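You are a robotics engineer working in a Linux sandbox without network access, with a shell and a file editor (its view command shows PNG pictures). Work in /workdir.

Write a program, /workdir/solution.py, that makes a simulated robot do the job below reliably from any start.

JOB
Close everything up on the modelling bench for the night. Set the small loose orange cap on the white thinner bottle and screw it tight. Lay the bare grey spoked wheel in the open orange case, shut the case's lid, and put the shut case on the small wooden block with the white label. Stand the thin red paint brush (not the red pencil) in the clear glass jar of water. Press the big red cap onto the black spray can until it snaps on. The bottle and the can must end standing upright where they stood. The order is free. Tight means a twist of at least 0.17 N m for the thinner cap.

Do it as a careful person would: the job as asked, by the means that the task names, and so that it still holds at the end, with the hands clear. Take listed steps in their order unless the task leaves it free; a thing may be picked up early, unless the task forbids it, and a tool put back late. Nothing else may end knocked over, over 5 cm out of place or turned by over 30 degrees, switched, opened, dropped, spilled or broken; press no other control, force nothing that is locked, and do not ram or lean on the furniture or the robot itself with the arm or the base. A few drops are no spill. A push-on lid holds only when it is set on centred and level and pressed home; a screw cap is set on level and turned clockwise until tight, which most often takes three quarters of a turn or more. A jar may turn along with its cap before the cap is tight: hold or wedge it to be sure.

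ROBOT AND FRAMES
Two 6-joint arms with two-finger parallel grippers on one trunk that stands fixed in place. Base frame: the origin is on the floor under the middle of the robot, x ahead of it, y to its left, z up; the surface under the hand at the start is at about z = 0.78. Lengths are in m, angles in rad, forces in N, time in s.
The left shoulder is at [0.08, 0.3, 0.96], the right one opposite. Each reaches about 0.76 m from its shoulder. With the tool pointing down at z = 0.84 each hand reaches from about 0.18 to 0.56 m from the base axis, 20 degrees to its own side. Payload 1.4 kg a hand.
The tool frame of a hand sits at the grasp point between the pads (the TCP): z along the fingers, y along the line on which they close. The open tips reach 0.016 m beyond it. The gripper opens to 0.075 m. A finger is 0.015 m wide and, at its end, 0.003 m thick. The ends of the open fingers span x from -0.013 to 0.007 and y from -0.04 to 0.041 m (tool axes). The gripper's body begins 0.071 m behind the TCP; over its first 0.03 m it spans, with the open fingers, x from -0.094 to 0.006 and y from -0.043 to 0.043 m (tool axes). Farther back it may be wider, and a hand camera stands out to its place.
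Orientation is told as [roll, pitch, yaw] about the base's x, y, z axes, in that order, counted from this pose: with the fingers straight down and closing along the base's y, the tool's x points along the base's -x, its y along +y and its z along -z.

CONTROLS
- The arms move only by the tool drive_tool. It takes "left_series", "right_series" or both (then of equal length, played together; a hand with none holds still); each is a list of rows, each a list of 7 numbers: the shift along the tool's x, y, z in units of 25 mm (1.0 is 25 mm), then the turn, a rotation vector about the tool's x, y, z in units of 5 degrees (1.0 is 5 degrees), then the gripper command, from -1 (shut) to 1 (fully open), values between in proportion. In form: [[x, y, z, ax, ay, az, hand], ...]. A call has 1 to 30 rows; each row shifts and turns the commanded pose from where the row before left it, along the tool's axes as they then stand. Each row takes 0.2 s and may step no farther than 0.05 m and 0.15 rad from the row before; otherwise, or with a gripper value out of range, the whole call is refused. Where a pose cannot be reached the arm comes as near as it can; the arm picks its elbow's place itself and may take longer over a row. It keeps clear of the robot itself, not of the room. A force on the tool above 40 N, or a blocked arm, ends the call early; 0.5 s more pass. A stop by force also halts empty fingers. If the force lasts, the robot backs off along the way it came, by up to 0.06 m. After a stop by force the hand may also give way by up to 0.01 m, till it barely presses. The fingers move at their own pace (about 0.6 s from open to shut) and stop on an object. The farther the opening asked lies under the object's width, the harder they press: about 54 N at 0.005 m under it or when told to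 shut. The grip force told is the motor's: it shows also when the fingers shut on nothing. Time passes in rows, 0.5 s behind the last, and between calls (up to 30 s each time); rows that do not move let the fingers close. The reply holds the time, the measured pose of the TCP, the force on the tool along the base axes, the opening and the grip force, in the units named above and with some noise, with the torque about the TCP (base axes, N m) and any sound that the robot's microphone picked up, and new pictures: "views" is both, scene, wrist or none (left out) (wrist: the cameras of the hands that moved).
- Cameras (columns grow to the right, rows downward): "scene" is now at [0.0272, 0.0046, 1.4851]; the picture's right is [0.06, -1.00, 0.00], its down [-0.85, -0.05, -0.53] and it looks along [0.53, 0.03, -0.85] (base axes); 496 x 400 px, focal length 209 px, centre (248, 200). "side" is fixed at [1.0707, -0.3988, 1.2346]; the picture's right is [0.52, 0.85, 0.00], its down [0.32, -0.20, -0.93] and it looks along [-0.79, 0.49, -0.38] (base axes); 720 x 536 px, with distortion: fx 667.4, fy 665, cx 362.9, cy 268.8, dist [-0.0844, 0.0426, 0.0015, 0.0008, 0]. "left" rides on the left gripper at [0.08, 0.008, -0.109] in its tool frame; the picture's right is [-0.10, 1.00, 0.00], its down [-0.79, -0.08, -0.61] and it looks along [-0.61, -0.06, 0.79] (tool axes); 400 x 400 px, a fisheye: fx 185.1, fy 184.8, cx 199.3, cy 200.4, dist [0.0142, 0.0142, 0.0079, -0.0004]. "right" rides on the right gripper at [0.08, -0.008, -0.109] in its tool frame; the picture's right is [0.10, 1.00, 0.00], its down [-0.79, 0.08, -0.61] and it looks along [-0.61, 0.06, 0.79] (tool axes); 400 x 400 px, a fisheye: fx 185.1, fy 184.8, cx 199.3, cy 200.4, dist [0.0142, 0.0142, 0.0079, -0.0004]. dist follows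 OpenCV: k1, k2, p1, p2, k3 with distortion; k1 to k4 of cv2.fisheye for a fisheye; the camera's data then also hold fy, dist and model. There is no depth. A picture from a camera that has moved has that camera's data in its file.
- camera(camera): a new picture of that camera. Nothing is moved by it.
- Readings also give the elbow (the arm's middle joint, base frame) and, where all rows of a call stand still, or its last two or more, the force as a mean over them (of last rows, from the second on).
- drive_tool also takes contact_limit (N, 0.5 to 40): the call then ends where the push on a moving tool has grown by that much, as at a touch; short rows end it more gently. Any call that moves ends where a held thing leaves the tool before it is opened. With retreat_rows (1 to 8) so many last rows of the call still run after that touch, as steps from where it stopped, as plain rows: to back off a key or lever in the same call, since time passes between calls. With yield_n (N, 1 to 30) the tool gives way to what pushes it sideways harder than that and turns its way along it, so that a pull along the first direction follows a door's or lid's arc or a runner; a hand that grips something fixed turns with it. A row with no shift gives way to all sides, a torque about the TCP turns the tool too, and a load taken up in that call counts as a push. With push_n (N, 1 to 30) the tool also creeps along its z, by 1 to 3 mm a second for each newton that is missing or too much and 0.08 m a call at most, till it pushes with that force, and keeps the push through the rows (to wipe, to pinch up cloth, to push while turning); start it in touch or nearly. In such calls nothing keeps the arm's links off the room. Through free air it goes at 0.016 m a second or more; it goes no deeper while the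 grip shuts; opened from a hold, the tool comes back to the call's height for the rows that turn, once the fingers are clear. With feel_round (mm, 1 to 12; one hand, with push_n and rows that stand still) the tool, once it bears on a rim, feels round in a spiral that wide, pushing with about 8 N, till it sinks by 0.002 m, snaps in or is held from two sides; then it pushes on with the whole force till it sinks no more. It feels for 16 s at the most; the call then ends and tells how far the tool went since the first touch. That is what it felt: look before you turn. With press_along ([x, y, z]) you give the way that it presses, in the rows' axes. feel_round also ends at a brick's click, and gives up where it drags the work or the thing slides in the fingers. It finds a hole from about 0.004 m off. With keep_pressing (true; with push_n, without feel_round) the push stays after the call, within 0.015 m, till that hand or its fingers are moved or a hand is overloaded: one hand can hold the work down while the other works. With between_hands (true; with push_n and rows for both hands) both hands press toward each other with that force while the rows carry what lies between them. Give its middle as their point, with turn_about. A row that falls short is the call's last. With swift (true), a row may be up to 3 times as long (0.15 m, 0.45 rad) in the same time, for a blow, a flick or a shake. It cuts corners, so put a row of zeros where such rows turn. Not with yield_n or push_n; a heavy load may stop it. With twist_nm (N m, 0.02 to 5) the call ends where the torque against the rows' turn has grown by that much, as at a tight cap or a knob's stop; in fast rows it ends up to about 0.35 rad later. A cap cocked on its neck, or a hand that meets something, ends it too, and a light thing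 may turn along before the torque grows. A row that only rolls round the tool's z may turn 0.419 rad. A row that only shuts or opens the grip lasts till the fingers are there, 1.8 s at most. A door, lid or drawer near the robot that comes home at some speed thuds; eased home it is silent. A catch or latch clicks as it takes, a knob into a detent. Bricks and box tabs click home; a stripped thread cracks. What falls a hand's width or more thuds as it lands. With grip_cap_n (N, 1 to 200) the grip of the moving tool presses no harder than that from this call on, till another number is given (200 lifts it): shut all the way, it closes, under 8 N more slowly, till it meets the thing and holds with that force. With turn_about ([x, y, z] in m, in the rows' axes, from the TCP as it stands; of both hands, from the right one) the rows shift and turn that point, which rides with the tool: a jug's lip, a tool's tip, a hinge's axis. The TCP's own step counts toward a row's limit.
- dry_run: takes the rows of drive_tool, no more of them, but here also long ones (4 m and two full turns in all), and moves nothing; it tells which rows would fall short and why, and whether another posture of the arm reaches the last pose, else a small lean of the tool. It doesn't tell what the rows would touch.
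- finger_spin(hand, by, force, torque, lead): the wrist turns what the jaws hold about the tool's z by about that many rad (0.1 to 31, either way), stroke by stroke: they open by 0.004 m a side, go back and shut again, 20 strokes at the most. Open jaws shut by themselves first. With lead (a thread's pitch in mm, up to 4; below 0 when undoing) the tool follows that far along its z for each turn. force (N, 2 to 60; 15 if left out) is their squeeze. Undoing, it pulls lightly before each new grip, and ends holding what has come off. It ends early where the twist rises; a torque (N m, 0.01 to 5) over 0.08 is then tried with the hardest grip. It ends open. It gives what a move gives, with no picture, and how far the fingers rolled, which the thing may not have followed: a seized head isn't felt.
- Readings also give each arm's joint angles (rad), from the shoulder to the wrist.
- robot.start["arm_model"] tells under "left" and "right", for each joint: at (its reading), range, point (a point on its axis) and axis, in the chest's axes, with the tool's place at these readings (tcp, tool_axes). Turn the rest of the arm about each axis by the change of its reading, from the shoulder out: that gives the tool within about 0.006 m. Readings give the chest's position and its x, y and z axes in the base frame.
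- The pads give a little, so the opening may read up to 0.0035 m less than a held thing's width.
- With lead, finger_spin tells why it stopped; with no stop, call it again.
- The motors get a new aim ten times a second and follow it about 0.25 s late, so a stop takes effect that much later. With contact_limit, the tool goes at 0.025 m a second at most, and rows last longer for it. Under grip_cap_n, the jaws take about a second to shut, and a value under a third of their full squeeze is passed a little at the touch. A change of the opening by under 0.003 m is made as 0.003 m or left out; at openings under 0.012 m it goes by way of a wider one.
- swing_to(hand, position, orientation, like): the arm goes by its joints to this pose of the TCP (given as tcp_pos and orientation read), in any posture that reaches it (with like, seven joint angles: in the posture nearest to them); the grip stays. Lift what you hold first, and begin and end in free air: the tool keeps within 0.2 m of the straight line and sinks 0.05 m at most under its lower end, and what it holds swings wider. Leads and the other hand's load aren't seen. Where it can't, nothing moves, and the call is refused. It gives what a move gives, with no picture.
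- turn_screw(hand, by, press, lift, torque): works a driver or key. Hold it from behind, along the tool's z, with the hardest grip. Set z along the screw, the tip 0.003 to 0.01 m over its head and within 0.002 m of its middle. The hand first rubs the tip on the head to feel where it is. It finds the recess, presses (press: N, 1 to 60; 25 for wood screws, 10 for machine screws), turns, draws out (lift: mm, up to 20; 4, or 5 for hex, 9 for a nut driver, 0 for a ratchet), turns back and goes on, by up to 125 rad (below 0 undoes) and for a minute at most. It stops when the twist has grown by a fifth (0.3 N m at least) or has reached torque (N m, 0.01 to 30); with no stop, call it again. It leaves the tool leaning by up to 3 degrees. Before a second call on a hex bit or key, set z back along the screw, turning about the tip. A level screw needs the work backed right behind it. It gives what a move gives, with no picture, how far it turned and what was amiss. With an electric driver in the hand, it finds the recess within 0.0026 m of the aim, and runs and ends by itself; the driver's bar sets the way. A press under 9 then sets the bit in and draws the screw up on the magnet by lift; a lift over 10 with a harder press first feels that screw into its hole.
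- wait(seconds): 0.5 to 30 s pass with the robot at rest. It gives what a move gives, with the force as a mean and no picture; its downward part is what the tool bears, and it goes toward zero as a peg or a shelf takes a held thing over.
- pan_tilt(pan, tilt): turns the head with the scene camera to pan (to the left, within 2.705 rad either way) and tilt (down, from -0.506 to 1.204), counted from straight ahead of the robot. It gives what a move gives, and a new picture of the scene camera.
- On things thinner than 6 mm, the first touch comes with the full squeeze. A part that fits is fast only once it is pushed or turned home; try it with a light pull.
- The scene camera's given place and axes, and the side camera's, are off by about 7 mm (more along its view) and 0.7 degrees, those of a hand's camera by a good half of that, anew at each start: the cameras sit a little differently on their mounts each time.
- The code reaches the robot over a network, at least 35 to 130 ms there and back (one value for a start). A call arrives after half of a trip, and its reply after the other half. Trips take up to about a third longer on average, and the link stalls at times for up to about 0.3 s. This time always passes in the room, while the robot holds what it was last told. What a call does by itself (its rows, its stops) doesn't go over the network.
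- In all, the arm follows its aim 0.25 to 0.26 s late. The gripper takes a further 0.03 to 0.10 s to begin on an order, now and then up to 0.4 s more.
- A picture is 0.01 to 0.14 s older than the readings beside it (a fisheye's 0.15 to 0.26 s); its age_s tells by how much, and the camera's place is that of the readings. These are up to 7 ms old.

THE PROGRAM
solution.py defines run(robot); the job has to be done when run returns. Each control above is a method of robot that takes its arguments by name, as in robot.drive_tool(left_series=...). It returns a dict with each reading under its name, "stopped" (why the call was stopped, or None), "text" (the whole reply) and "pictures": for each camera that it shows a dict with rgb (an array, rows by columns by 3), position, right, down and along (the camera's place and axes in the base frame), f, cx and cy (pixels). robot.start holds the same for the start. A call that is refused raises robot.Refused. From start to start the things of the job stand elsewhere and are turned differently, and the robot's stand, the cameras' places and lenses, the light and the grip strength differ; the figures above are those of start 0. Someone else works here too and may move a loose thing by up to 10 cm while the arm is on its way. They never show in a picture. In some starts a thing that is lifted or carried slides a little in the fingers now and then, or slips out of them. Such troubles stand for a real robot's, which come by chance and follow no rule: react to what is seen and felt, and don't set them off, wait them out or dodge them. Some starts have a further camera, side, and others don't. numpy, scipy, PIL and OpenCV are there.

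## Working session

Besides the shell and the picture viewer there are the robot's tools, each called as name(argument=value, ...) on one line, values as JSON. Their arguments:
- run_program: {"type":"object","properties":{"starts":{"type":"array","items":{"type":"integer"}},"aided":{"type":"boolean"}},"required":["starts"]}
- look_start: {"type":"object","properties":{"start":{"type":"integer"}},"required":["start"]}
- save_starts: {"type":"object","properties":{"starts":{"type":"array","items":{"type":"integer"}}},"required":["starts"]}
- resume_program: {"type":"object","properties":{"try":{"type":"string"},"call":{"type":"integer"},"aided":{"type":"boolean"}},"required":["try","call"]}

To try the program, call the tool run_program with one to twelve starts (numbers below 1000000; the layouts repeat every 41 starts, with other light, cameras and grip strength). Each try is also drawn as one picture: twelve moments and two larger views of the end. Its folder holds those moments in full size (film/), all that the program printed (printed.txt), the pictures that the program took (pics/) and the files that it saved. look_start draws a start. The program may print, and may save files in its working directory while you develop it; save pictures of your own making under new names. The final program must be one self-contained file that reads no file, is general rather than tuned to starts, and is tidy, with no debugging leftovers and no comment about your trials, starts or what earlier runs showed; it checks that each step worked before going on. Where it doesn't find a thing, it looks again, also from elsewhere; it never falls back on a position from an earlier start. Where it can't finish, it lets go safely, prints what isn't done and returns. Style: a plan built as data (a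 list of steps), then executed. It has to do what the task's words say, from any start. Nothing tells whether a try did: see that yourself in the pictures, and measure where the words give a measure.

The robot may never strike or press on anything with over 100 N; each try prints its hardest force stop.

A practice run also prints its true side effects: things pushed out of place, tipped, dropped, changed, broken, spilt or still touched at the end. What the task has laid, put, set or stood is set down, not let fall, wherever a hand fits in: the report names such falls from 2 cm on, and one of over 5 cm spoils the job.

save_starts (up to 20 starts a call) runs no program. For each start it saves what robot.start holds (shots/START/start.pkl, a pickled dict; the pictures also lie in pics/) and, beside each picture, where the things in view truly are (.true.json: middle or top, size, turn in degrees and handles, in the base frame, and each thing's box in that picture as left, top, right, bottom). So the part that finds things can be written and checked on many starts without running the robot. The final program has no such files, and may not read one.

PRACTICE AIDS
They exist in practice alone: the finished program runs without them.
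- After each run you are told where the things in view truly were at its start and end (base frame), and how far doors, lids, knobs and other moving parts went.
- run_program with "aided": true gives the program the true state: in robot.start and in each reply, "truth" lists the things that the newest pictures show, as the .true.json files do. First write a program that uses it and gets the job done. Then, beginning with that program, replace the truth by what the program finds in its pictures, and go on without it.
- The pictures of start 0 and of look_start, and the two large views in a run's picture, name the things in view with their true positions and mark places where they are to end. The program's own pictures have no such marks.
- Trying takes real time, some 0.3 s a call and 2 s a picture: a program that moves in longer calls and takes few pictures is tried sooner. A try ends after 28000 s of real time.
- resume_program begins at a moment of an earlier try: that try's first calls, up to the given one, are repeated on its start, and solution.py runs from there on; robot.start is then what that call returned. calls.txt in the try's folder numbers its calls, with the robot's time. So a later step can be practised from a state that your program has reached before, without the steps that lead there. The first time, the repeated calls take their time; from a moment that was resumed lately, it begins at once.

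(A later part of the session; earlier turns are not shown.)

View /workdir/view/a.png

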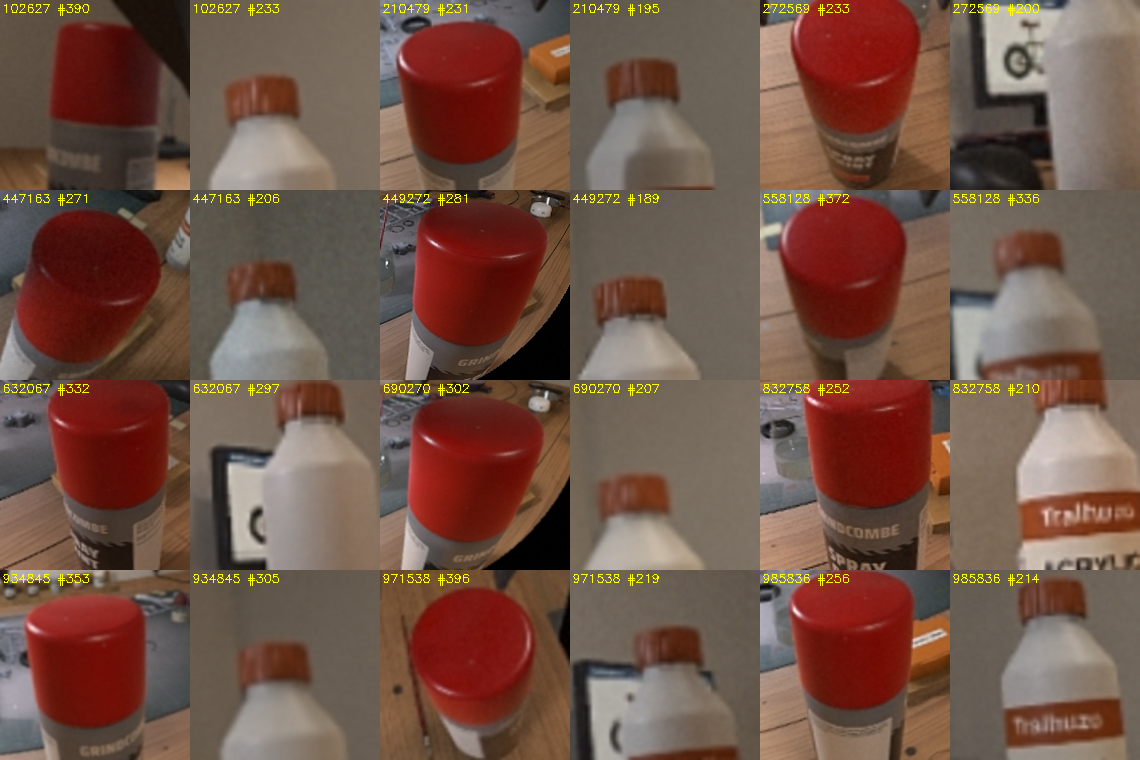

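View /workdir/runs/037_start971538/film.png

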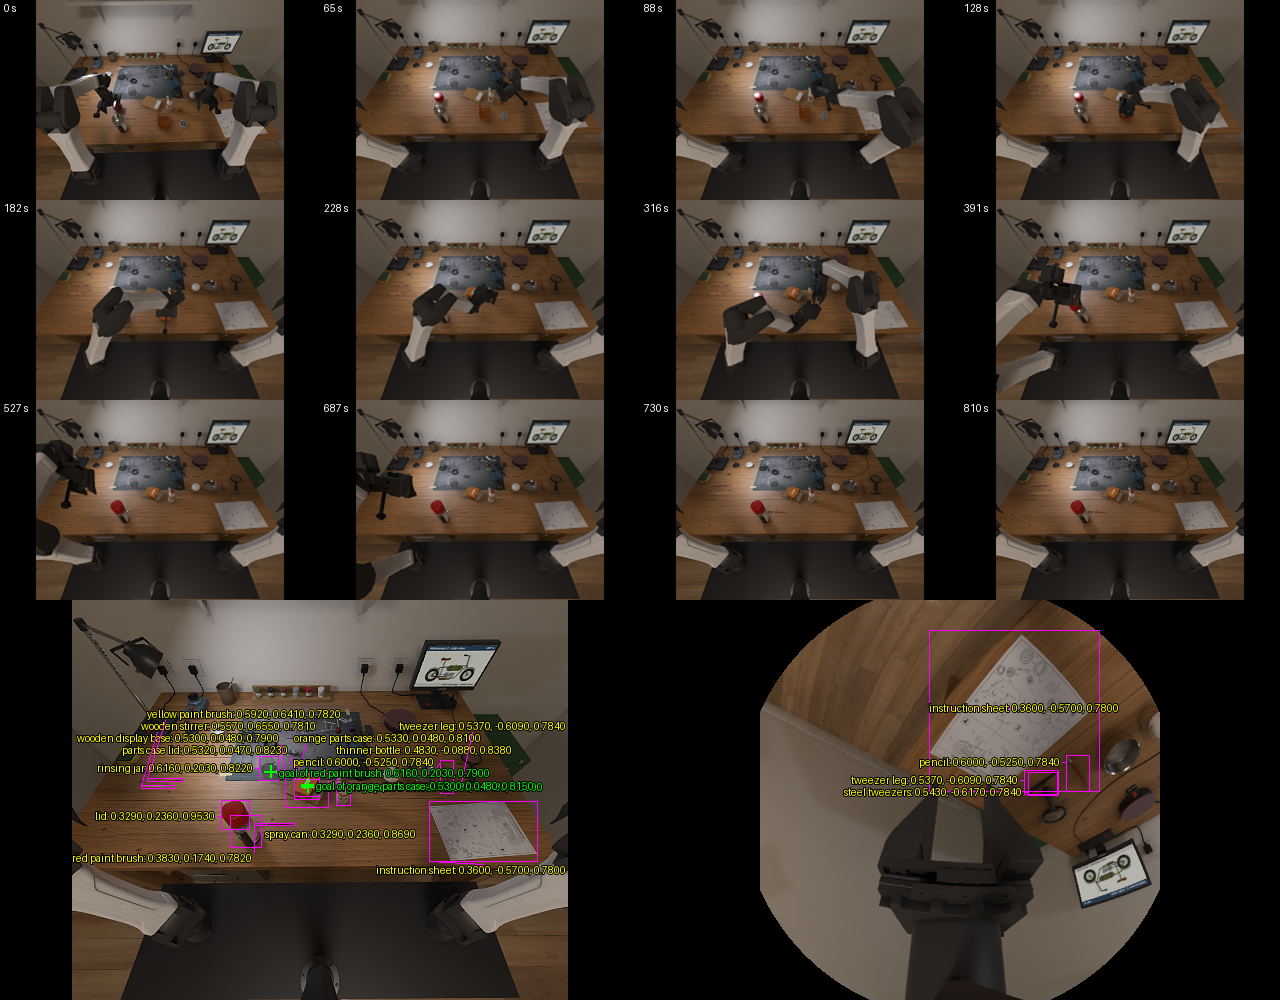

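```bash
cd /workdir && wc -l src/*.py && cat src/e_*.py
```

```text
  148 src/a_geom.py
  241 src/b_view.py
  186 src/c_things.py
  234 src/c_u_sight.py
  528 src/d_hand.py
  582 src/e_jobs.py
  109 src/f_plan.py
 2028 total


# ---------------------------------------------------------------- choosing grasps and ways

AROUND = np.radians(np.arange(0, 360, 10))
HOVER = 0.05
TIP = np.array([-0.003, 0, 0.016])                    # the ends of the shut fingers, in the tool's frame
FLAT = {"brush": 1.0, "wheel": 0.5}                   # what is taken with the fingertips on the bench, and how firmly
CRAMPED = 5.0                                         # the cost of a way that may graze something


def grasp(point, tilt, depth, yaw=0.0):
    """A tool pose in a thing's frame that pinches it at a point, so far beyond the TCP."""
    return frame(point, pointing(yaw, np.radians(tilt))) @ frame([0.003, 0, -depth])


def turned(T, angles):
    """A pose turned about its own z."""
    return T @ frame(np.zeros(3), spin(2, angles))


def column(poses, height):
    """Poses with the vertical way down to them."""
    return np.array([shifted(poses, UP * height * s) for s in (0, 0.2, 0.5, 1)])


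def best_way(rig, hand, ways, width, ignore=(), cost=0.0, limit=np.inf, load=None):
    """The cost and the number of the way (second axis) that a hand follows with the most ease and room."""
    q = hand.joints_for(ways)
    slack = hand.arm.slack(q).min(0)
    strain = 4 * np.maximum(0.25 - slack, 0) + 0.2 * np.abs(q[0, :, 4]) + 0.1 * np.abs(q[0, :, 5])
    for posture in hand.shunned:
        strain += 3 * np.exp(-((q - posture) ** 2).sum(-1) / 0.3 ** 2).max(0)
    cost = cost + np.where(slack > 0.04, strain, np.inf)
    best, number = limit, None
    for part in np.array_split(np.argsort(cost), len(cost) // 8 + 1):
        part = part[cost[part] < best]
        if not len(part):
            break
        room = rig.clearances(hand, q[:, part], width, load, ignore, floor=BENCH - 0.03).min((0, 2))
        total = cost[part] + np.interp(room, [-0.003, 0.003, 0.005, 0.015, 0.025], [12, CRAMPED, 2, 0.5, 0], np.inf)
        if total.min() < best:
            best, number = total.min(), part[np.argmin(total)]
    return (np.inf, None) if number is None else (best, number)


class Carry:
    """How a thing may be carried: grasps with their costs, and a function that gives its ways into its target."""

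    def __init__(self, thing, grasps, opening, ways, target=None, costs=0.0, force=200, width=None, lift=HOVER):
        self.thing, self.grasps, self.opening, self.force = thing, grasps, opening, force
        self.ways, self.target, self.costs, self.lift = ways, target, costs, lift
        self.width = width or thing.width
        self.hand = self.G = self.way = None          # the chosen hand, grasp and number of the way

    def choose(self, rig):
        """Settle on a hand, a grasp and a way, and tell their cost. A round thing's frame is turned to suit them."""
        thing, best = self.thing, (np.inf,)
        starts = turned(thing.T, AROUND if thing.round else [0.0])
        for hand in rig.hands:
            for G, cost in self.grasps:
                total, start = best_way(rig, hand, column(starts @ G, HOVER), self.opening, (thing,), cost, best[0])
                if start is not None:
                    total, way = self.best_goal(rig, hand, G, total, best[0])
                    if way is not None:
                        best = total, hand, G, starts[start], way
        if len(best) > 1:
            _, self.hand, self.G, thing.T, self.way = best
            log('plan', thing.name, '%.2f' % best[0], self.hand.side, 'q', np.degrees(self.hand.joints_for(thing.T @ self.G)).round(), np.degrees(self.hand.joints_for(self.goal() @ self.G)).round())
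        return best[0]

    def best_goal(self, rig, hand, G, cost=0.0, limit=np.inf):
        ignore = [thing for thing in rig.things.values() if thing is self.target or self.thing in (thing, thing.base)]
        load = apply(inverse(G), self.thing.outline)
        return best_way(rig, hand, self.ways() @ G, self.width + 0.008, ignore, cost + self.costs, limit, load)

    def goal(self, stage=0):
        return self.ways()[stage, self.way]

    def tool(self, T):
        """The tool's pose that puts the held thing at T."""
        return T @ inverse(self.hand.hold)

    def pick(self, rig):
        """Take the thing from where it lies, and lift it."""
        thing = self.thing
        for _ in range(4):
            check(self.choose(rig) < np.inf, "no way to carry the " + thing.name)
            hand, G, expected = self.hand, self.G, thing.T
            rig.park(rig.other(hand))
            hand.opening = self.opening
            rig.travel(hand, shifted(thing.T @ G, UP * HOVER))
            rig.look(hand, thing)
            if near(expected, thing.T) and hand.slack(column(thing.T @ G, HOVER)).min() > 0.02:
                break
        else:
            raise Trouble("the %s does not keep its place" % thing.name)
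        check(any(self.pinch(rig, force) for force in (7, 12, 16)), "the %s is not between the fingers" % thing.name)
        hand.take(thing, inverse(G)[1, 3])
        thing.base = None
        start = hand.pose
        rig.slide(hand, shifted(start, UP * 0.015), 0.005)
        rig.look(hand, thing)
        rig.slide(hand, shifted(start, UP * self.lift))

    def pinch(self, rig, force):
        """Go down to the thing and shut the fingers. A flat thing is caught only with the fingertips on the bench."""
        thing, hand, G = self.thing, self.hand, self.G
        tips = (G @ [*TIP, 1])[2]
        above = thing.points[:, 2].max() - tips + 0.012
        rig.line_up(hand, lambda: shifted(thing.T @ G, UP * above), [thing])
        rig.slide(hand, thing.T @ G, 0.006, rest=1)
        if gap(hand.pose, thing.T @ G)[0] < 0.012:                 # or else a finger stands on the thing
            if thing.name in FLAT:
                rig.press(hand, thing.T @ G, TIP, 0, FLAT[thing.name] * force, rest=1)
            else:
                rig.line_up(hand, lambda: thing.T @ G, [thing], 0.003)
            rig.grip(hand, 0, self.force)
            if max(self.width - 0.005, 0.4 * self.width) < hand.width < 1.05 * self.width + 0.0018:
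                return True
            rig.grip(hand, self.opening)
        rig.slide(hand, shifted(thing.T @ G, UP * above), 0.008)
        rig.look(hand, thing)
        return False

    def bring(self, rig):
        """Carry the thing to the beginning of its way into the target, wherever that now is."""
        for _ in range(4):
            _, self.way = self.best_goal(rig, self.hand, inverse(self.hand.hold))
            if self.way is None:
                raise Trouble("no way on with the " + self.thing.name)
            expected = self.goal(-1)
            rig.travel(self.hand, self.tool(expected))
            rig.look(self.hand, *filter(None, (self.thing, self.target)))
            if near(expected, self.goal(-1)) and self.hand.slack(self.tool(self.ways()[:, self.way])).min() > 0.01:
                return
        raise Trouble("no steady way on with the " + self.thing.name)

    def set_down(self, rig):
        """Lower the thing until it rests at its goal."""
        rig.slide(self.hand, self.tool(shifted(self.goal(), -0.002 * UP)), 0.004, rest=1)
        return self.thing.place[2] - self.goal()[2, 3] < 0.007


def release(rig, hand, opening, rise):
    rig.grip(hand, opening)
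    hand.load = None
    rig.slide(hand, shifted(hand.pose, UP * rise), 0.008)


def confirm(rig, thing):
    host = rig.things[SEATS[thing.name][0]]
    check(rig.seated(thing), "the %s has not stayed on the %s" % (thing.name, host.name))
    thing.base = host


def spots_around(rig, place):
    """Poses on the bench about a place, no nearer to its front edge than things have stood, and their costs."""
    spots = [(x, place[1] + y, BENCH)
             for x in np.arange(rig.front + 0.02, 0.53, 0.045) for y in (-0.12, -0.06, 0, 0.06, 0.12)]
    poses = turned(frame(spots)[:, None], AROUND[::2]).reshape(-1, 4, 4)
    return poses, 4 * np.linalg.norm(poses[:, :3, 3] - place, axis=1)


def inspect(rig, point, *things, hands=None):
    """Look at things from a viewpoint of their own, with a point of them well ahead of the fingers."""
    poses = np.array([grasp(point, tilt, depth, yaw)
                      for depth in (0.13, 0.17) for tilt in (10, 25, 40, 55) for yaw in AROUND[::2]])
    targets = point + 0.02 * np.vstack([np.eye(3), -np.eye(3)])
    shapes = [(thing.looks, thing.T) for thing in rig.things.values() if thing.T is not None and thing not in things
              and all(thing is not hand.load for hand in rig.hands)]
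    costs = np.array([6 * hidden(eye, targets, shapes).mean() for eye in apply(poses, CAMERA_BALLS[:1, :3])[:, 0]])
    costs += 0.5 * (1 + poses[:, 2, 2])
    plans = [(*best_way(rig, hand, poses[None], hand.width, cost=costs, load=hand.cargo), hand)
             for hand in hands or rig.hands]
    _, k, hand = min(plans, key=lambda plan: plan[0])
    if k is None:
        raise NoWay("no viewpoint for the " + things[0].name)
    rig.park(rig.other(hand))
    rig.travel(hand, poses[k])
    check(rig.look(hand, *things), "the %s does not show" % things[0].name)
    return hand


def make_room(rig, job, bearable, thing, grasps, width, cost_of_yaw):
    """If a carry would be awkward, first take a thing by a thin part and lay it nearby, turned more handily."""
    cost, opening = job.choose(rig), width + 0.025
    if cost < bearable:
        return
    poses, costs = spots_around(rig, thing.place)
    costs = costs + cost_of_yaw(np.arctan2(poses[:, 1, 0], poses[:, 0, 0]))
    carry = Carry(thing, grasps, opening, lambda: column(poses, 0.03), costs=costs, width=width)
    if carry.choose(rig) < cost:
        carry.pick(rig)
        carry.bring(rig)
        carry.set_down(rig)
        release(rig, carry.hand, opening, HOVER)
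        rig.look(carry.hand, thing)


# ---------------------------------------------------------------- the thinner

RIM = 0.116
HOLD = grasp((0, 0, 0.067), 70, 0.003)                # the left hand on the bottle
LIFT = 0.014
STROKE = np.radians(22)
TIGHT = 0.40                                          # as the motors tell it, whose friction may be 0.15 N m of that


def hooking(x, z, lean):
    """The cap over the bottle's rim: shifted, and leaning about the inner edge at its back."""
    return frame([x - 0.011, 0, z], spin(1, -np.radians(lean))) @ frame([0.011, 0, 0])


def set_thinner_cap(rig):
    """The cap fits closely, so it is hooked over the rim aslant and then rolled level."""
    cap, bottle = rig.things["orange cap"], rig.things["bottle"]
    marks = np.array([hooking(0, -0.011, 0), hooking(0, 0.03, 0),
                      hooking(-0.005, -0.002, 25), hooking(-0.005, 0.03, 25)])

    def rims():
        return turned(frame(bottle.place + UP * RIM), AROUND)

    def at(x, z, lean):
        return carry.tool(rims()[carry.way] @ hooking(x, z, lean))

    def seated():
        offset = cap.place - bottle.place
        return offset[2] < RIM - 0.0045 and np.linalg.norm(offset[:2]) < 0.006

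    carry = Carry(cap, [(grasp((0, 0, 0.009), tilt, 0.010), tilt / 40) for tilt in (0, 10, 20, 30)], 0.05,
                  lambda: rims() @ marks[:, None], bottle)
    carry.pick(rig)
    carry.bring(rig)
    hand = carry.hand
    for ahead, low in np.array([(4.5, -4), (6, -5.5), (3.5, -2.5), (7, -7), (5, -4)]) / 1000:
        rig.line_up(hand, lambda: at(ahead - 0.0095, 0.006, 25), [cap, bottle])
        rig.line_up(hand, lambda: at(ahead - 0.0095, low + 0.001, 25), [cap, bottle])
        way = [at(ahead - back, low, 25) for back in (0.007, 0.0045, 0.002, 0)]
        way += [at(ahead, low, lean) for lean in np.linspace(25, 0, 11)[1:]]
        way += [at(share * ahead, low - deeper, 0)
                for share, deeper in ((0.75, 0.002), (0.5, 0.004), (0, 0.006), (0, 0.007))]
        rig.drive({hand: hand.joints_for(np.array(way))}, rest=2)
        rig.look(hand, cap, bottle)
        if seated():
            release(rig, hand, 0.045, 0.03)
            rig.look(hand, bottle, cap)
            return confirm(rig, cap)
        rig.slide(hand, at(0, 0.012, 0), 0.004)
    raise Trouble("the cap does not go over the bottle's rim")


def way_to_cap(lean):
    """Poses by which the right hand comes to the cap, leaning away from the left hand."""
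    first, last = (grasp((0, 0, 0.116), tilt, 0.010) for tilt in (12 - lean, -lean))
    return np.array([shifted(first, [0.04, 0, 0.045]), shifted(last, [0.004, 0, 0.022]), last])


def plan_hold(rig):
    """The left hand's heading to the bottle, its shift into the right hand's reach, and that hand's way to the cap."""
    cap, bottle = rig.things["orange cap"], rig.things["bottle"]
    holder, hand = rig.hands
    back = np.zeros(3) if bottle.home is None else (bottle.home - bottle.place) * [1, 1, 0]
    shifts = [UP * LIFT * back.any()] + [[d * np.cos(a), d * np.sin(a), LIFT]
                                         for d in (0.03, 0.06, 0.09, 0.12) for a in np.radians([130, 160, 190, 220])]
    stands = turned(frame(bottle.place), AROUND)
    load, leans = apply(inverse(HOLD), bottle.outline), (9, 13, 17, 21, 25)
    best = (np.inf,)
    for shift in np.array(shifts):
        works = shifted(stands, shift)
        _, middles, radii = holder.balls(holder.joints_for(works @ HOLD) - holder.zero)
        costs = []
        for lean in leans:
            way = way_to_cap(lean)
            strokes = [turned(works, angle) @ way[-1] for angle in (STROKE, -STROKE)]
            q = hand.joints_for(np.array([works @ G for G in way] + strokes))
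            slack = hand.arm.slack(q).min(0)
            # The robot keeps the right camera off the left wrist, and goes by its readings in that.
            camera = apply(hand.arm.forward(q), CAMERA_BALLS[:1, :3]) + holder.base
            room = (np.linalg.norm(camera - middles, axis=-1) - radii).min((0, 2)) - CAMERA_BALLS[0, 3]
            lack = np.maximum(0.038 + 0.008 * len(hand.shunned) - room, 0)
            cost = 3 * np.maximum(0.15 - slack, 0) + 100 * lack + lean / 100
            costs.append(np.where(slack > 0.03, cost, np.inf))
        cost = np.min(costs, 0) + 10 * np.linalg.norm(shift) + 0.5 * shift.any()
        ways = [stands @ HOLD @ frame([0, 0, -away]) for away in (0, 0.035, 0.07)]
        ways += [shifted(stands @ HOLD, by) for by in (shift, (shift + back) / 2, back)]
        total, k = best_way(rig, holder, np.array(ways), OPEN, (bottle, cap), cost, best[0], load)
        if k is not None:
            best = total, AROUND[k], shift, way_to_cap(leans[np.argmin(costs, 0)[k]])
    check(len(best) > 1, "no way to hold the bottle")
    log('screw plan %.2f' % best[0], np.degrees(best[1]).round(), best[2], 'lean', np.degrees(np.arcsin(best[3][2, 0, 2])).round())
    return best[1:]


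def holds_bottle(rig):
    return abs(rig.hands[0].width - rig.things["bottle"].width) < 0.003


def tighten(rig, heading, way):
    """The right hand turns the cap, stroke by stroke, until it is tight."""
    cap = rig.things["orange cap"]
    holder, hand = rig.hands
    seen_with = None

    def axis(angle=0.0):
        """The bottle's foot, which goes along where the left hand gives way."""
        given = 0 if seen_with is None else holder.pose[:3, 3] - seen_with
        return turned(frame(cap.place + given - UP * 0.107), heading + angle)

    def angle():
        R = (inverse(axis()) @ hand.pose @ inverse(way[-1]))[:3, :3]
        return np.arctan2(R[1, 0], R[0, 0])

    def turn_to(end, step, **options):
        angles = np.linspace(angle(), end, int(abs(end - angle()) / step) + 2)[1:]
        return rig.drive({hand: hand.joints_for(axis(angles) @ way[-1])}, **options)

    def twist():
        """The twist on the cap, as a mean of what both hands bear."""
        readings = []
        for _ in range(3):
            rig.stay(hand, 1)
            readings.append(hand.torque[2] - holder.torque[2])
        log('   twist', np.array(readings) / 2, hand.torque[2], holder.torque[2], holder.width * 1e3)
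        return np.mean(readings) / 2

    def stroke():
        """One turn of the cap. Tells whether it is tight."""
        check(holds_bottle(rig), "the bottle slips in the fingers")
        turn_to(STROKE, 0.11)
        rig.settle(hand, axis(STROKE) @ way[-1], 0.002)
        rig.grip(hand, 0)
        check(abs(hand.width - cap.width) < 0.004, "the cap is not between the fingers")
        turn_to(-STROKE, 0.07, twist_nm=0.3)
        for aim in np.arange(angle(), -STROKE, -0.04)[1:]:
            check(holds_bottle(rig), "the bottle slips in the fingers")
            rig.drive({hand: hand.joints_for(axis([aim]) @ way[-1])}, rest=2)
            if twist() > TIGHT:
                return True
        return False

    hand.opening = 0.04
    rig.travel(hand, axis() @ way[0])
    try:
        rig.look(hand, cap)
        hand.opening = 0.035
        rig.line_up(hand, lambda: axis() @ way[1], [cap])
        seen_with = holder.pose[:3, 3]
        rig.slide(hand, axis() @ way[2], 0.008)
        for _ in range(20):
            cap.fast = stroke()
            if cap.fast:
                turn_to(angle() + 0.02, 0.07)
                return
            rig.grip(hand, 0.034)
        raise Trouble("the cap does not get tight")
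    finally:
        if gap(hand.pose, axis() @ way[-1])[0] < 0.035:
            rig.grip(hand, 0.04)
            turn_to(0, 0.11)
            for G in way[1::-1]:
                rig.slide(hand, axis() @ G)
        rig.park(hand)


def screw_thinner_cap(rig):
    """The left hand holds the bottle, within the right hand's reach, and stands it back in its place afterward."""
    cap, bottle, holder = rig.things["orange cap"], rig.things["bottle"], rig.hands[0]

    def held(away=0.0):
        return turned(frame(np.r_[bottle.place[:2], BENCH]), heading) @ HOLD @ frame([0, 0, -away])

    def move_to(T):
        rig.slide(holder, T, 0.006)
        rig.settle(holder, T, 0.002)
        bottle.T, cap.T = (shifted(pose, holder.pose[:3, 3] - start[:3, 3]) for pose in poses)
        check(holds_bottle(rig), "the bottle has slipped out")

    for _ in range(3):
        heading, shift, way = plan_hold(rig)
        expected = held()
        holder.opening = OPEN
        rig.travel(holder, shifted(held(0.07), UP * 0.03))
        rig.look(holder, cap)
        if near(expected, held()):
            break
    for away in (0.04, 0):
        rig.line_up(holder, lambda: held(away), [cap], 0.003)
    rig.grip(holder, 0, 35)
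    check(holds_bottle(rig), "the bottle is not between the fingers")
    start, poses = holder.pose, (bottle.T, cap.T)
    bottle.home = bottle.place if bottle.home is None else bottle.home
    home = shifted(start, (bottle.home - bottle.place) * [1, 1, 0])
    try:
        if shift.any():
            rig.slide(holder, shifted(start, UP * LIFT), 0.004)
            move_to(shifted(start, shift))
        tighten(rig, heading, way)
    finally:
        if holds_bottle(rig) and rig.hands[1].parked:
            if shift.any():
                rig.slide(holder, shifted(home, UP * LIFT), 0.008)
            move_to(home)
            bottle.home = None
            rig.grip(holder, OPEN)
            rig.slide(holder, shifted(home @ frame([0, 0, -0.07]), UP * 0.01), 0.008)
    rig.look(holder, cap)


# ---------------------------------------------------------------- the wheel and its case

def lay_wheel(rig):
    wheel, case = rig.things["wheel"], rig.things["case"]
    check(rig.things["lid"].angle, "the case is shut")
    askew = np.radians(np.tile(np.arange(-20, 21, 5), 2))
    angles = askew + np.repeat([np.pi / 2, -np.pi / 2], 9)
    carry = Carry(wheel, [(grasp((0, 0, 0.0065), tilt, 0.011), abs(tilt) / 100) for tilt in range(-10, 45, 5)], OPEN,
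                  lambda: column(turned(shifted(case.T, UP * 0.002), angles), 0.045), case, 10 * askew ** 2)
    walls = [(grasp((x, y, 0.016), tilt, 0.008, yaw + back), tilt / 100)
             for tilt in (0, 15, 30, 45) for back in (0, np.pi)
             for x, y, yaw in ((0, -0.031, 0), (0.043, -0.015, np.pi / 2), (-0.043, -0.015, np.pi / 2))]
    make_room(rig, carry, CRAMPED, case, walls, 0.0012, lambda yaw: 1 + np.sin(yaw))
    carry.pick(rig)
    carry.bring(rig)
    for _ in range(4):
        rig.line_up(carry.hand, lambda: carry.tool(shifted(carry.goal(), UP * 0.03)), [wheel, case], 0.0015)
        if carry.set_down(rig):
            release(rig, carry.hand, wheel.width + 0.008, 0.045)
            rig.look(carry.hand, case, wheel)
            return confirm(rig, wheel)
    raise Trouble("the wheel does not go into the case")


def shut_case(rig):
    """The shut fingertips push the lid over and ease it down."""
    case, lid, wheel = rig.things["case"], rig.things["lid"], rig.things["wheel"]
    arc = [lid_frame(a) @ [0, -0.056, 0.0035, 1] for a in np.radians([*range(100, 12, -6), 12, 9, 6, 4, 2, 0, -2])]
    points = frame(np.array([arc[0] + [0, 0.024, 0.05, 0], arc[0] + [0, 0.024, 0, 0], *arc])[:, :3])
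    tools = np.array([grasp((x, 0, 0), tilt, 0.016, yaw)
                      for x in (0, -0.03, 0.03) for tilt in (-15, 0, 15, 30, 45) for yaw in AROUND[::2]])
    awkward = 15 * np.abs(apply(tools, TIP[None])[:, 0, 0]) + 2 * (1 + tools[:, 2, 2])
    best = (np.inf,)
    for hand in rig.hands:
        ways = case.T @ points[:, None] @ tools
        room = rig.clearances(hand, hand.joints_for(ways[1]), 0.0).min(1)
        cost = np.where(room > 0.004, 60 * np.maximum(0.016 - room, 0), np.inf) + awkward
        total, k = best_way(rig, hand, ways[[0, 1, 6, 12, -1]], 0.0, (case, lid, wheel), cost, best[0])
        if k is not None:
            best = total, hand, tools[k]
    check(len(best) > 1, "no way to the case's lid")
    _, hand, G = best
    log('lid plan', best[0], hand.side, np.degrees(hand.joints_for(case.T @ G)).round(), 'heading', np.degrees(np.arctan2(-G[1, 0], -G[0, 0])))
    rig.park(rig.other(hand))
    hand.opening, expected = 0.0, case.T
    rig.travel(hand, case.T @ points[0] @ G)
    rig.look(hand, case)
    check(near(expected, case.T), "the case has been moved")
    rig.slide(hand, case.T @ points[1] @ G, 0.008)
    rig.drive({hand: hand.paced(hand.joints_for(case.T @ points[2:] @ G), 0.012)})
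    T = case.T @ points[-2] @ G
    rig.press(hand, T, TIP, 0, 9)
    left_open = hand.pose[2, 3] - T[2, 3]
    log('   lid gap', left_open * 1e3)
    rig.press(hand, T, TIP, 9, 0)
    rig.slide(hand, shifted(T, UP * 0.06))
    view = rig.wrist_view(hand)
    check(left_open < 0.009 and not rig.lid_shows(case.T, [view]), "the lid does not shut")
    lid.shut()
    rig.last_seen[wheel], wheel.T, wheel.fast = wheel.T, None, True
    rig.follow(case, view)


def put_case(rig):
    case, block = rig.things["case"], rig.things["block"]
    # The tab at the middle of the lid keeps the fingers toward the case's ends, the farther the more they lean over it.
    ends = ((25, 0), (27, 10), (30, 20), (34, 30), (41, 45), (-35, 0), (-32, 10), (-28, 20), (-26, 30), (-26, 45))
    grasps = [(turned(np.eye(4), yaw) @ grasp((x / 1000, 0, 0.012), tilt, 0.009), tilt / 100 + 0.03 * (abs(x) - 25))
              for x, tilt in ends for yaw in (0, np.pi)]

    def ways():
        """Held by one end, the case may sag, and would turn over in a high fall.
        So it goes straight across at a middle height if it can."""
        down = column(turned(shifted(block.T, UP * 0.018), AROUND), 0.04)
        start = shifted(case.T, UP * (down[-1, 0, 2, 3] - case.place[2]))
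        across = np.stack([between(start, T, 4) for T in down[-1]], 1)
        return np.concatenate([np.concatenate([down, way]) for way in (across, down[[-1] * 4])], 1)

    askew = np.abs(np.sin(2 * AROUND)) + 0.2 * np.abs(np.cos(AROUND))
    carry = Carry(case, grasps, OPEN, ways, block, np.r_[askew, askew + 2.5], lift=0.052)
    carry.pick(rig)
    carry.bring(rig)
    carry.set_down(rig)
    release(rig, carry.hand, OPEN, HOVER)
    rig.look(carry.hand, case, block)
    confirm(rig, case)


# ---------------------------------------------------------------- the spray can

def cap_can(rig):
    """The cap is on once it has been heard to snap and is seen on its seat."""
    cap = rig.things["red cap"]
    if not (cap.base and "snap" in rig.heard):
        press_on(rig, cap, rig.things["can"])
    cap.fast = True


def press_on(rig, cap, can):
    grasps = [(grasp((0, 0, 0.033), tilt, 0.008), abs(tilt - 35) / 60) for tilt in (5, 10, 15, 25, 35, 45, 55)]
    carry = Carry(cap, grasps, OPEN, lambda: column(turned(frame(can.place + UP * 0.148), AROUND), 0.05), can, force=20)
    stood, rig.heard = can.T, ""
    carry.pick(rig)
    carry.bring(rig)
    hand = carry.hand
    for height, things in ((0.037, [cap, can]), (0.02, [cap])):
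        check(near(stood, can.T), "the can has been moved")
        rig.line_up(hand, lambda: carry.tool(shifted(carry.goal(), UP * height)), things)
    carry.set_down(rig)
    T, middle, force = carry.tool(carry.goal()), apply(hand.hold, np.array([[0, 0, 0.03]]))[0], 0
    try:
        while "snap" not in rig.heard and force < 22:
            rig.press(hand, T, middle, force, force + 4)
            force += 4
        rig.press(hand, T, middle, force, 0)
    finally:
        if "snap" in rig.heard:
            hand.load, cap.base = None, can
    if hand.load:
        rig.slide(hand, shifted(T, UP * HOVER), 0.005)
        raise Trouble("the red cap does not snap on")
    release(rig, hand, OPEN, 0.045)
    rig.look(hand, cap)
    confirm(rig, cap)


# ---------------------------------------------------------------- the brush

def standing(x, lean):
    """The brush in the jar's frame, with its bristles on the floor at x and its handle leaning toward +x."""
    return frame([x, 0, 0.006], spin(2, np.pi) @ spin(1, np.pi / 2 - lean)) @ frame([-0.085, 0, -0.0025])


def stand_brush(rig):
    brush, jar = rig.things["brush"], rig.things["jar"]
    if brush.T is None:
        return see_brush_standing(rig)
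    leans = np.radians([0, 10, 20, 28])
    stands = [standing(-0.04 * np.tan(lean), lean) for lean in leans]

    def ways():
        """The brush with its bristles on the jar's floor, leaning toward any heading, and drawn out from there."""
        poses = (turned(frame(jar.place), AROUND)[:, None] @ stands).reshape(-1, 4, 4)
        return np.array([poses @ frame([-out, 0, 0]) for out in (0, 0.05, 0.105)])

    grasps = [(grasp((x, 0, 0.004), tilt, 0.013, np.pi), abs(tilt) / 40 + 5 * abs(x + 0.045))
              for x in (-0.07, -0.05, -0.03) for tilt in (-28, -14, 0, 14, 28)]
    carry = Carry(brush, grasps, 0.03, ways, jar, np.tile(np.abs(leans - 0.33), len(AROUND)))
    middles = [(grasp((0, 0, 0.004), tilt, 0.013, yaw), tilt / 40) for tilt in (0, 14, 28) for yaw in (0, np.pi)]
    make_room(rig, carry, CRAMPED / 2, brush, middles, 0.004, lambda yaw: 2 * (1 + np.cos(yaw)))
    carry.pick(rig)
    hand = inspect(rig, jar.place + UP * 0.03, jar, hands=[carry.hand])
    carry.bring(rig)
    rig.line_up(hand, lambda: carry.tool(carry.goal(-1)), [brush], 0.004)
    rig.slide(hand, carry.tool(carry.goal()), 0.008, rest=1)
    rig.grip(hand, 0.03)
    hand.load = None
    rig.grip(hand, OPEN)
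    rig.slide(hand, shifted(hand.pose @ frame([0, 0, -0.05]), UP * 0.06))
    see_brush_standing(rig)


def see_brush_standing(rig):
    """The brush leans on the jar's rim, toward some heading."""
    brush, jar = rig.things["brush"], rig.things["jar"]
    view = rig.wrist_view(inspect(rig, jar.place + UP * 0.07, jar))
    poses = turned(frame(jar.place), AROUND) @ standing(-0.024, np.radians(29))
    freedom = np.diag([0.005, 0.005, 0.003, 0.06, 0.06, 0.1])
    fits = [Fit(brush.looks[:1], T, freedom, [view], rig.blockers(brush)) for T in poses]
    fit = max(fits, key=lambda fit: fit.worth)
    log('   standing brush %.2f %d' % (fit.support, fit.length))
    check(fit.support > 0.3, "the brush does not stand in the jar")
    brush.T, brush.base, brush.fast = fit.T, jar, True
```

```bash
cd /workdir && cat dev/caps.py; cat dev/build.sh; cat dev/harness.py
```

```text
# last close wrist picture of the can and of the bottle in each try of a run
exec(open('/workdir/dev/lib.py').read())
import json
from PIL import Image
ims=[]
for d in sorted(glob.glob('/workdir/runs/%s_start*'%sys.argv[1])):
    s=int(d.split('start')[-1]); T=truth(s%41) if s%41!=40 else {'spray can':{'centre':[.427,.098]},'thinner bottle':{'centre':[.443,-.207]}}
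    for name,z,r in (('spray can',0.94,0.055),('thinner bottle',0.885,0.035)):
        p=np.r_[T[name]['centre'][:2],z]; best=None
        for f in sorted(glob.glob(d+'/pics/*_[lr]*.json'),key=lambda f:int(f.split('/')[-1].split('_')[0])):
            j=json.load(open(f)); j['rgb']=np.zeros((400,400,3),np.uint8); v=View(j); dist=np.linalg.norm(p-v.eye); u=v.project(p)
            if dist<0.23 and 90<u[0]<310 and 20<u[1]<(200 if z>.9 else 275) and v.eye[2]>(0.86 if z>.9 else 0.8) and (z>.9 or 'left' in f): best=f,u,dist
        f,u,dist=best; h=r*185/dist
        im=np.array(Image.open(f[:-4]+'png').convert('RGB').crop((int(u[0]-h),int(u[1]-h),int(u[0]+h),int(u[1]+h))).resize((190,190),Image.BICUBIC).rotate(180))
        cv2.putText(im,'%d #%s'%(s,f.split('/')[-1].split('_')[0]),(2,12),0,0.4,(255,255,0)); ims.append(im)
tile(ims,6)
#!/bin/bash
# build.sh dev: with the logging harness; build.sh: the final program, without its log lines
cd /workdir
if [ -n "$1" ]; then cat src/[a-z]_*.py dev/harness.py > solution.py; else cat src/[a-z]_*.py | grep -v '^ *log(' > solution.py; fi
python3 -c "import ast;ast.parse(open('/workdir/solution.py').read())"


# ================================================================ DEV HARNESS
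import pickle, time, os, re, sys
np.set_printoptions(precision=2, suppress=True, linewidth=200)
LOGF = None; ROBOT = None
def log(*a, **k):
    print(*a, file=LOGF, flush=True, **k)
class Proxy:
    def __init__(s, robot):
        global LOGF, ROBOT
        LOGF = open('log.txt', 'w'); ROBOT = s
        s.r = robot; s.start = robot.start; s.Refused = robot.Refused; s.n = s.stocks = 0; s.truth = {}; s.last = robot.start
        s.note(robot.start); s.pk = open('calls.pkl', 'wb'); s.tag = ''
        pickle.dump(('start', {}, robot.start, ''), s.pk)
    def note(s, r):
        for t in r.get('truth', []) or []: s.truth[t['name']] = t
    def __getattr__(s, name):
        f = getattr(s.r, name)
        def call(**k):
            s.n += 1
            r = f(**k); s.note(r)
            hs = [h for h in HANDS if h + '_series' in k or k.get('hand') == h]
            txt = ' '.join('%s n%d p%s F%s w%.1f g%.0f' % (h[0], len(k.get(h + '_series', [])), np.round(np.array(r[h + '_tcp_pos']) * 1e3).astype(int), np.round(r.get(h + '_mean force', r[h + '_force'])).astype(int), r[h + '_width'] * 1e3, r[h + '_finger_force']) for h in hs)
            extra = ' '.join(str(b)[:90] for a, b in r.items() if 'reach' in a or a == 'heard')
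            log('  #%d t%.0f %s' % (s.n, r.get('t', 0), name if name != 'drive_tool' else ''), txt, 'STOP ' + re.sub(r'stopped in | hand|the commanded pose is now the measured one', '', str(r['stopped'])) if r.get('stopped') else '', extra, 'pic' * bool(r.get('pictures')))
            pickle.dump((name, k, r, s.tag), s.pk); s.pk.flush()
            if s.n > 560: raise RuntimeError('too many calls')
            return r
        return call
NAMES = {'bottle': 'thinner bottle', 'orange cap': 'thinner cap', 'can': 'spray can', 'red cap': 'lid', 'wheel': 'grey spoked wheel', 'case': 'orange parts case', 'block': 'wooden display base', 'jar': 'rinsing jar', 'brush': 'red paint brush'}
def err(t):
    d = ROBOT.truth.get(NAMES[t.name])
    if t.T is None: return '%s NONE' % t.name
    if d is None: return '%s at %s' % (t.name, (t.place * 1e3).round().astype(int))
    mid = {'case': 0.024, 'jar': 0.078, 'brush': 0.005}.get(t.name, t.points[:, 2].max()) / 2
    e = (t.place + mid * t.T[:3, 2] - d['centre']) * 1e3
    yaw = '' if t.round else ' yaw%.0f' % np.degrees(wrap(np.arctan2(t.T[1, 0], t.T[0, 0]) - np.radians(d['yaw'])))
    return '%s e%s%s tilt%.0f/%s' % (t.name, e.round().astype(int), yaw, np.degrees(np.arccos(min(t.T[2, 2], 1))), d.get('tilt'))
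FITS = []
_fit = Fit.__init__
def fit_init(self, *a, **k):
    _fit(self, *a, **k); FITS.append(self)
Fit.__init__ = fit_init
def state(rig):
    return dict(things={n: (t.T, t.base.name if t.base else None) for n, t in rig.things.items()}, lid=rig.things['lid'].angle,
                hands=[(h.load.name, h.hold, h.first_hold) if h.load else None for h in rig.hands])
def logged(name):
    f = getattr(Rig, name)
    def g(rig, a, view):
        t = a.load if name == 'follow_load' else a
        FITS.clear(); before = t.T; st = state(rig)
        pickle.dump(('follow', dict(thing=t.name, n=ROBOT.n, side=view.hand.side), st, name), ROBOT.pk)
        try:
            return f(rig, a, view)
        finally:
            log('      =', 'held' * (name != 'follow'), err(t), 'sup', *['%.2f/%d' % (x.support, x.length) for x in FITS[:1] + sorted(FITS[1:], key=lambda x: -x.support)[:1]], 'moved %.0f' % (gap(before, t.T)[0] * 1e3) if gap(before, t.T)[0] > 0.006 else '')
    setattr(Rig, name, g)
logged('follow'); logged('follow_load')
_stock, _survey, _run = Rig.take_stock, Rig.survey, run
def take_stock(rig, views):
    pickle.dump(('follow', dict(thing='STOCK', n=ROBOT.n, side='scene', count=len(views)), state(rig), 'stock'), ROBOT.pk)
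    t0 = time.process_time(); _stock(rig, views)
    log('STOCK %d views %.0fs' % (len(views), time.process_time() - t0), *[re.sub(r' tilt0/0| +', ' ', err(t)) + 'ON' * bool(t.base) + '(%.2f)' % WORTH.get(t.name, 0) for t in rig.things.values() if t.looks], 'lid open' * bool(rig.things['lid'].angle), sep='|')
    ROBOT.stocks += 1
    if ROBOT.stocks > 4: raise RuntimeError('too many troubles')
_locate = Rig.locate; WORTH = {}
def locate(rig, thing, last, views):
    fit = _locate(rig, thing, last, views); WORTH[thing.name] = fit.worth / thing.plain; return fit
Rig.locate = locate
def survey(rig):
    ROBOT.tag = 'survey'; v = _survey(rig); ROBOT.tag = ''
    pickle.dump(dict({h.side: (h.zero, h.base, h.mount, h.balance) for h in rig.hands}, head=rig.head_mount, head_balance=rig.head_balance), open('cal.pkl', 'wb'))
    return v
Rig.take_stock, Rig.survey = take_stock, survey
def run(robot):
    try:
        _run(Proxy(robot))
    except Exception:
        import traceback; log('CRASH', traceback.format_exc()[-900:]); print('crash')
    log('END cpu %.0f' % time.process_time())
```

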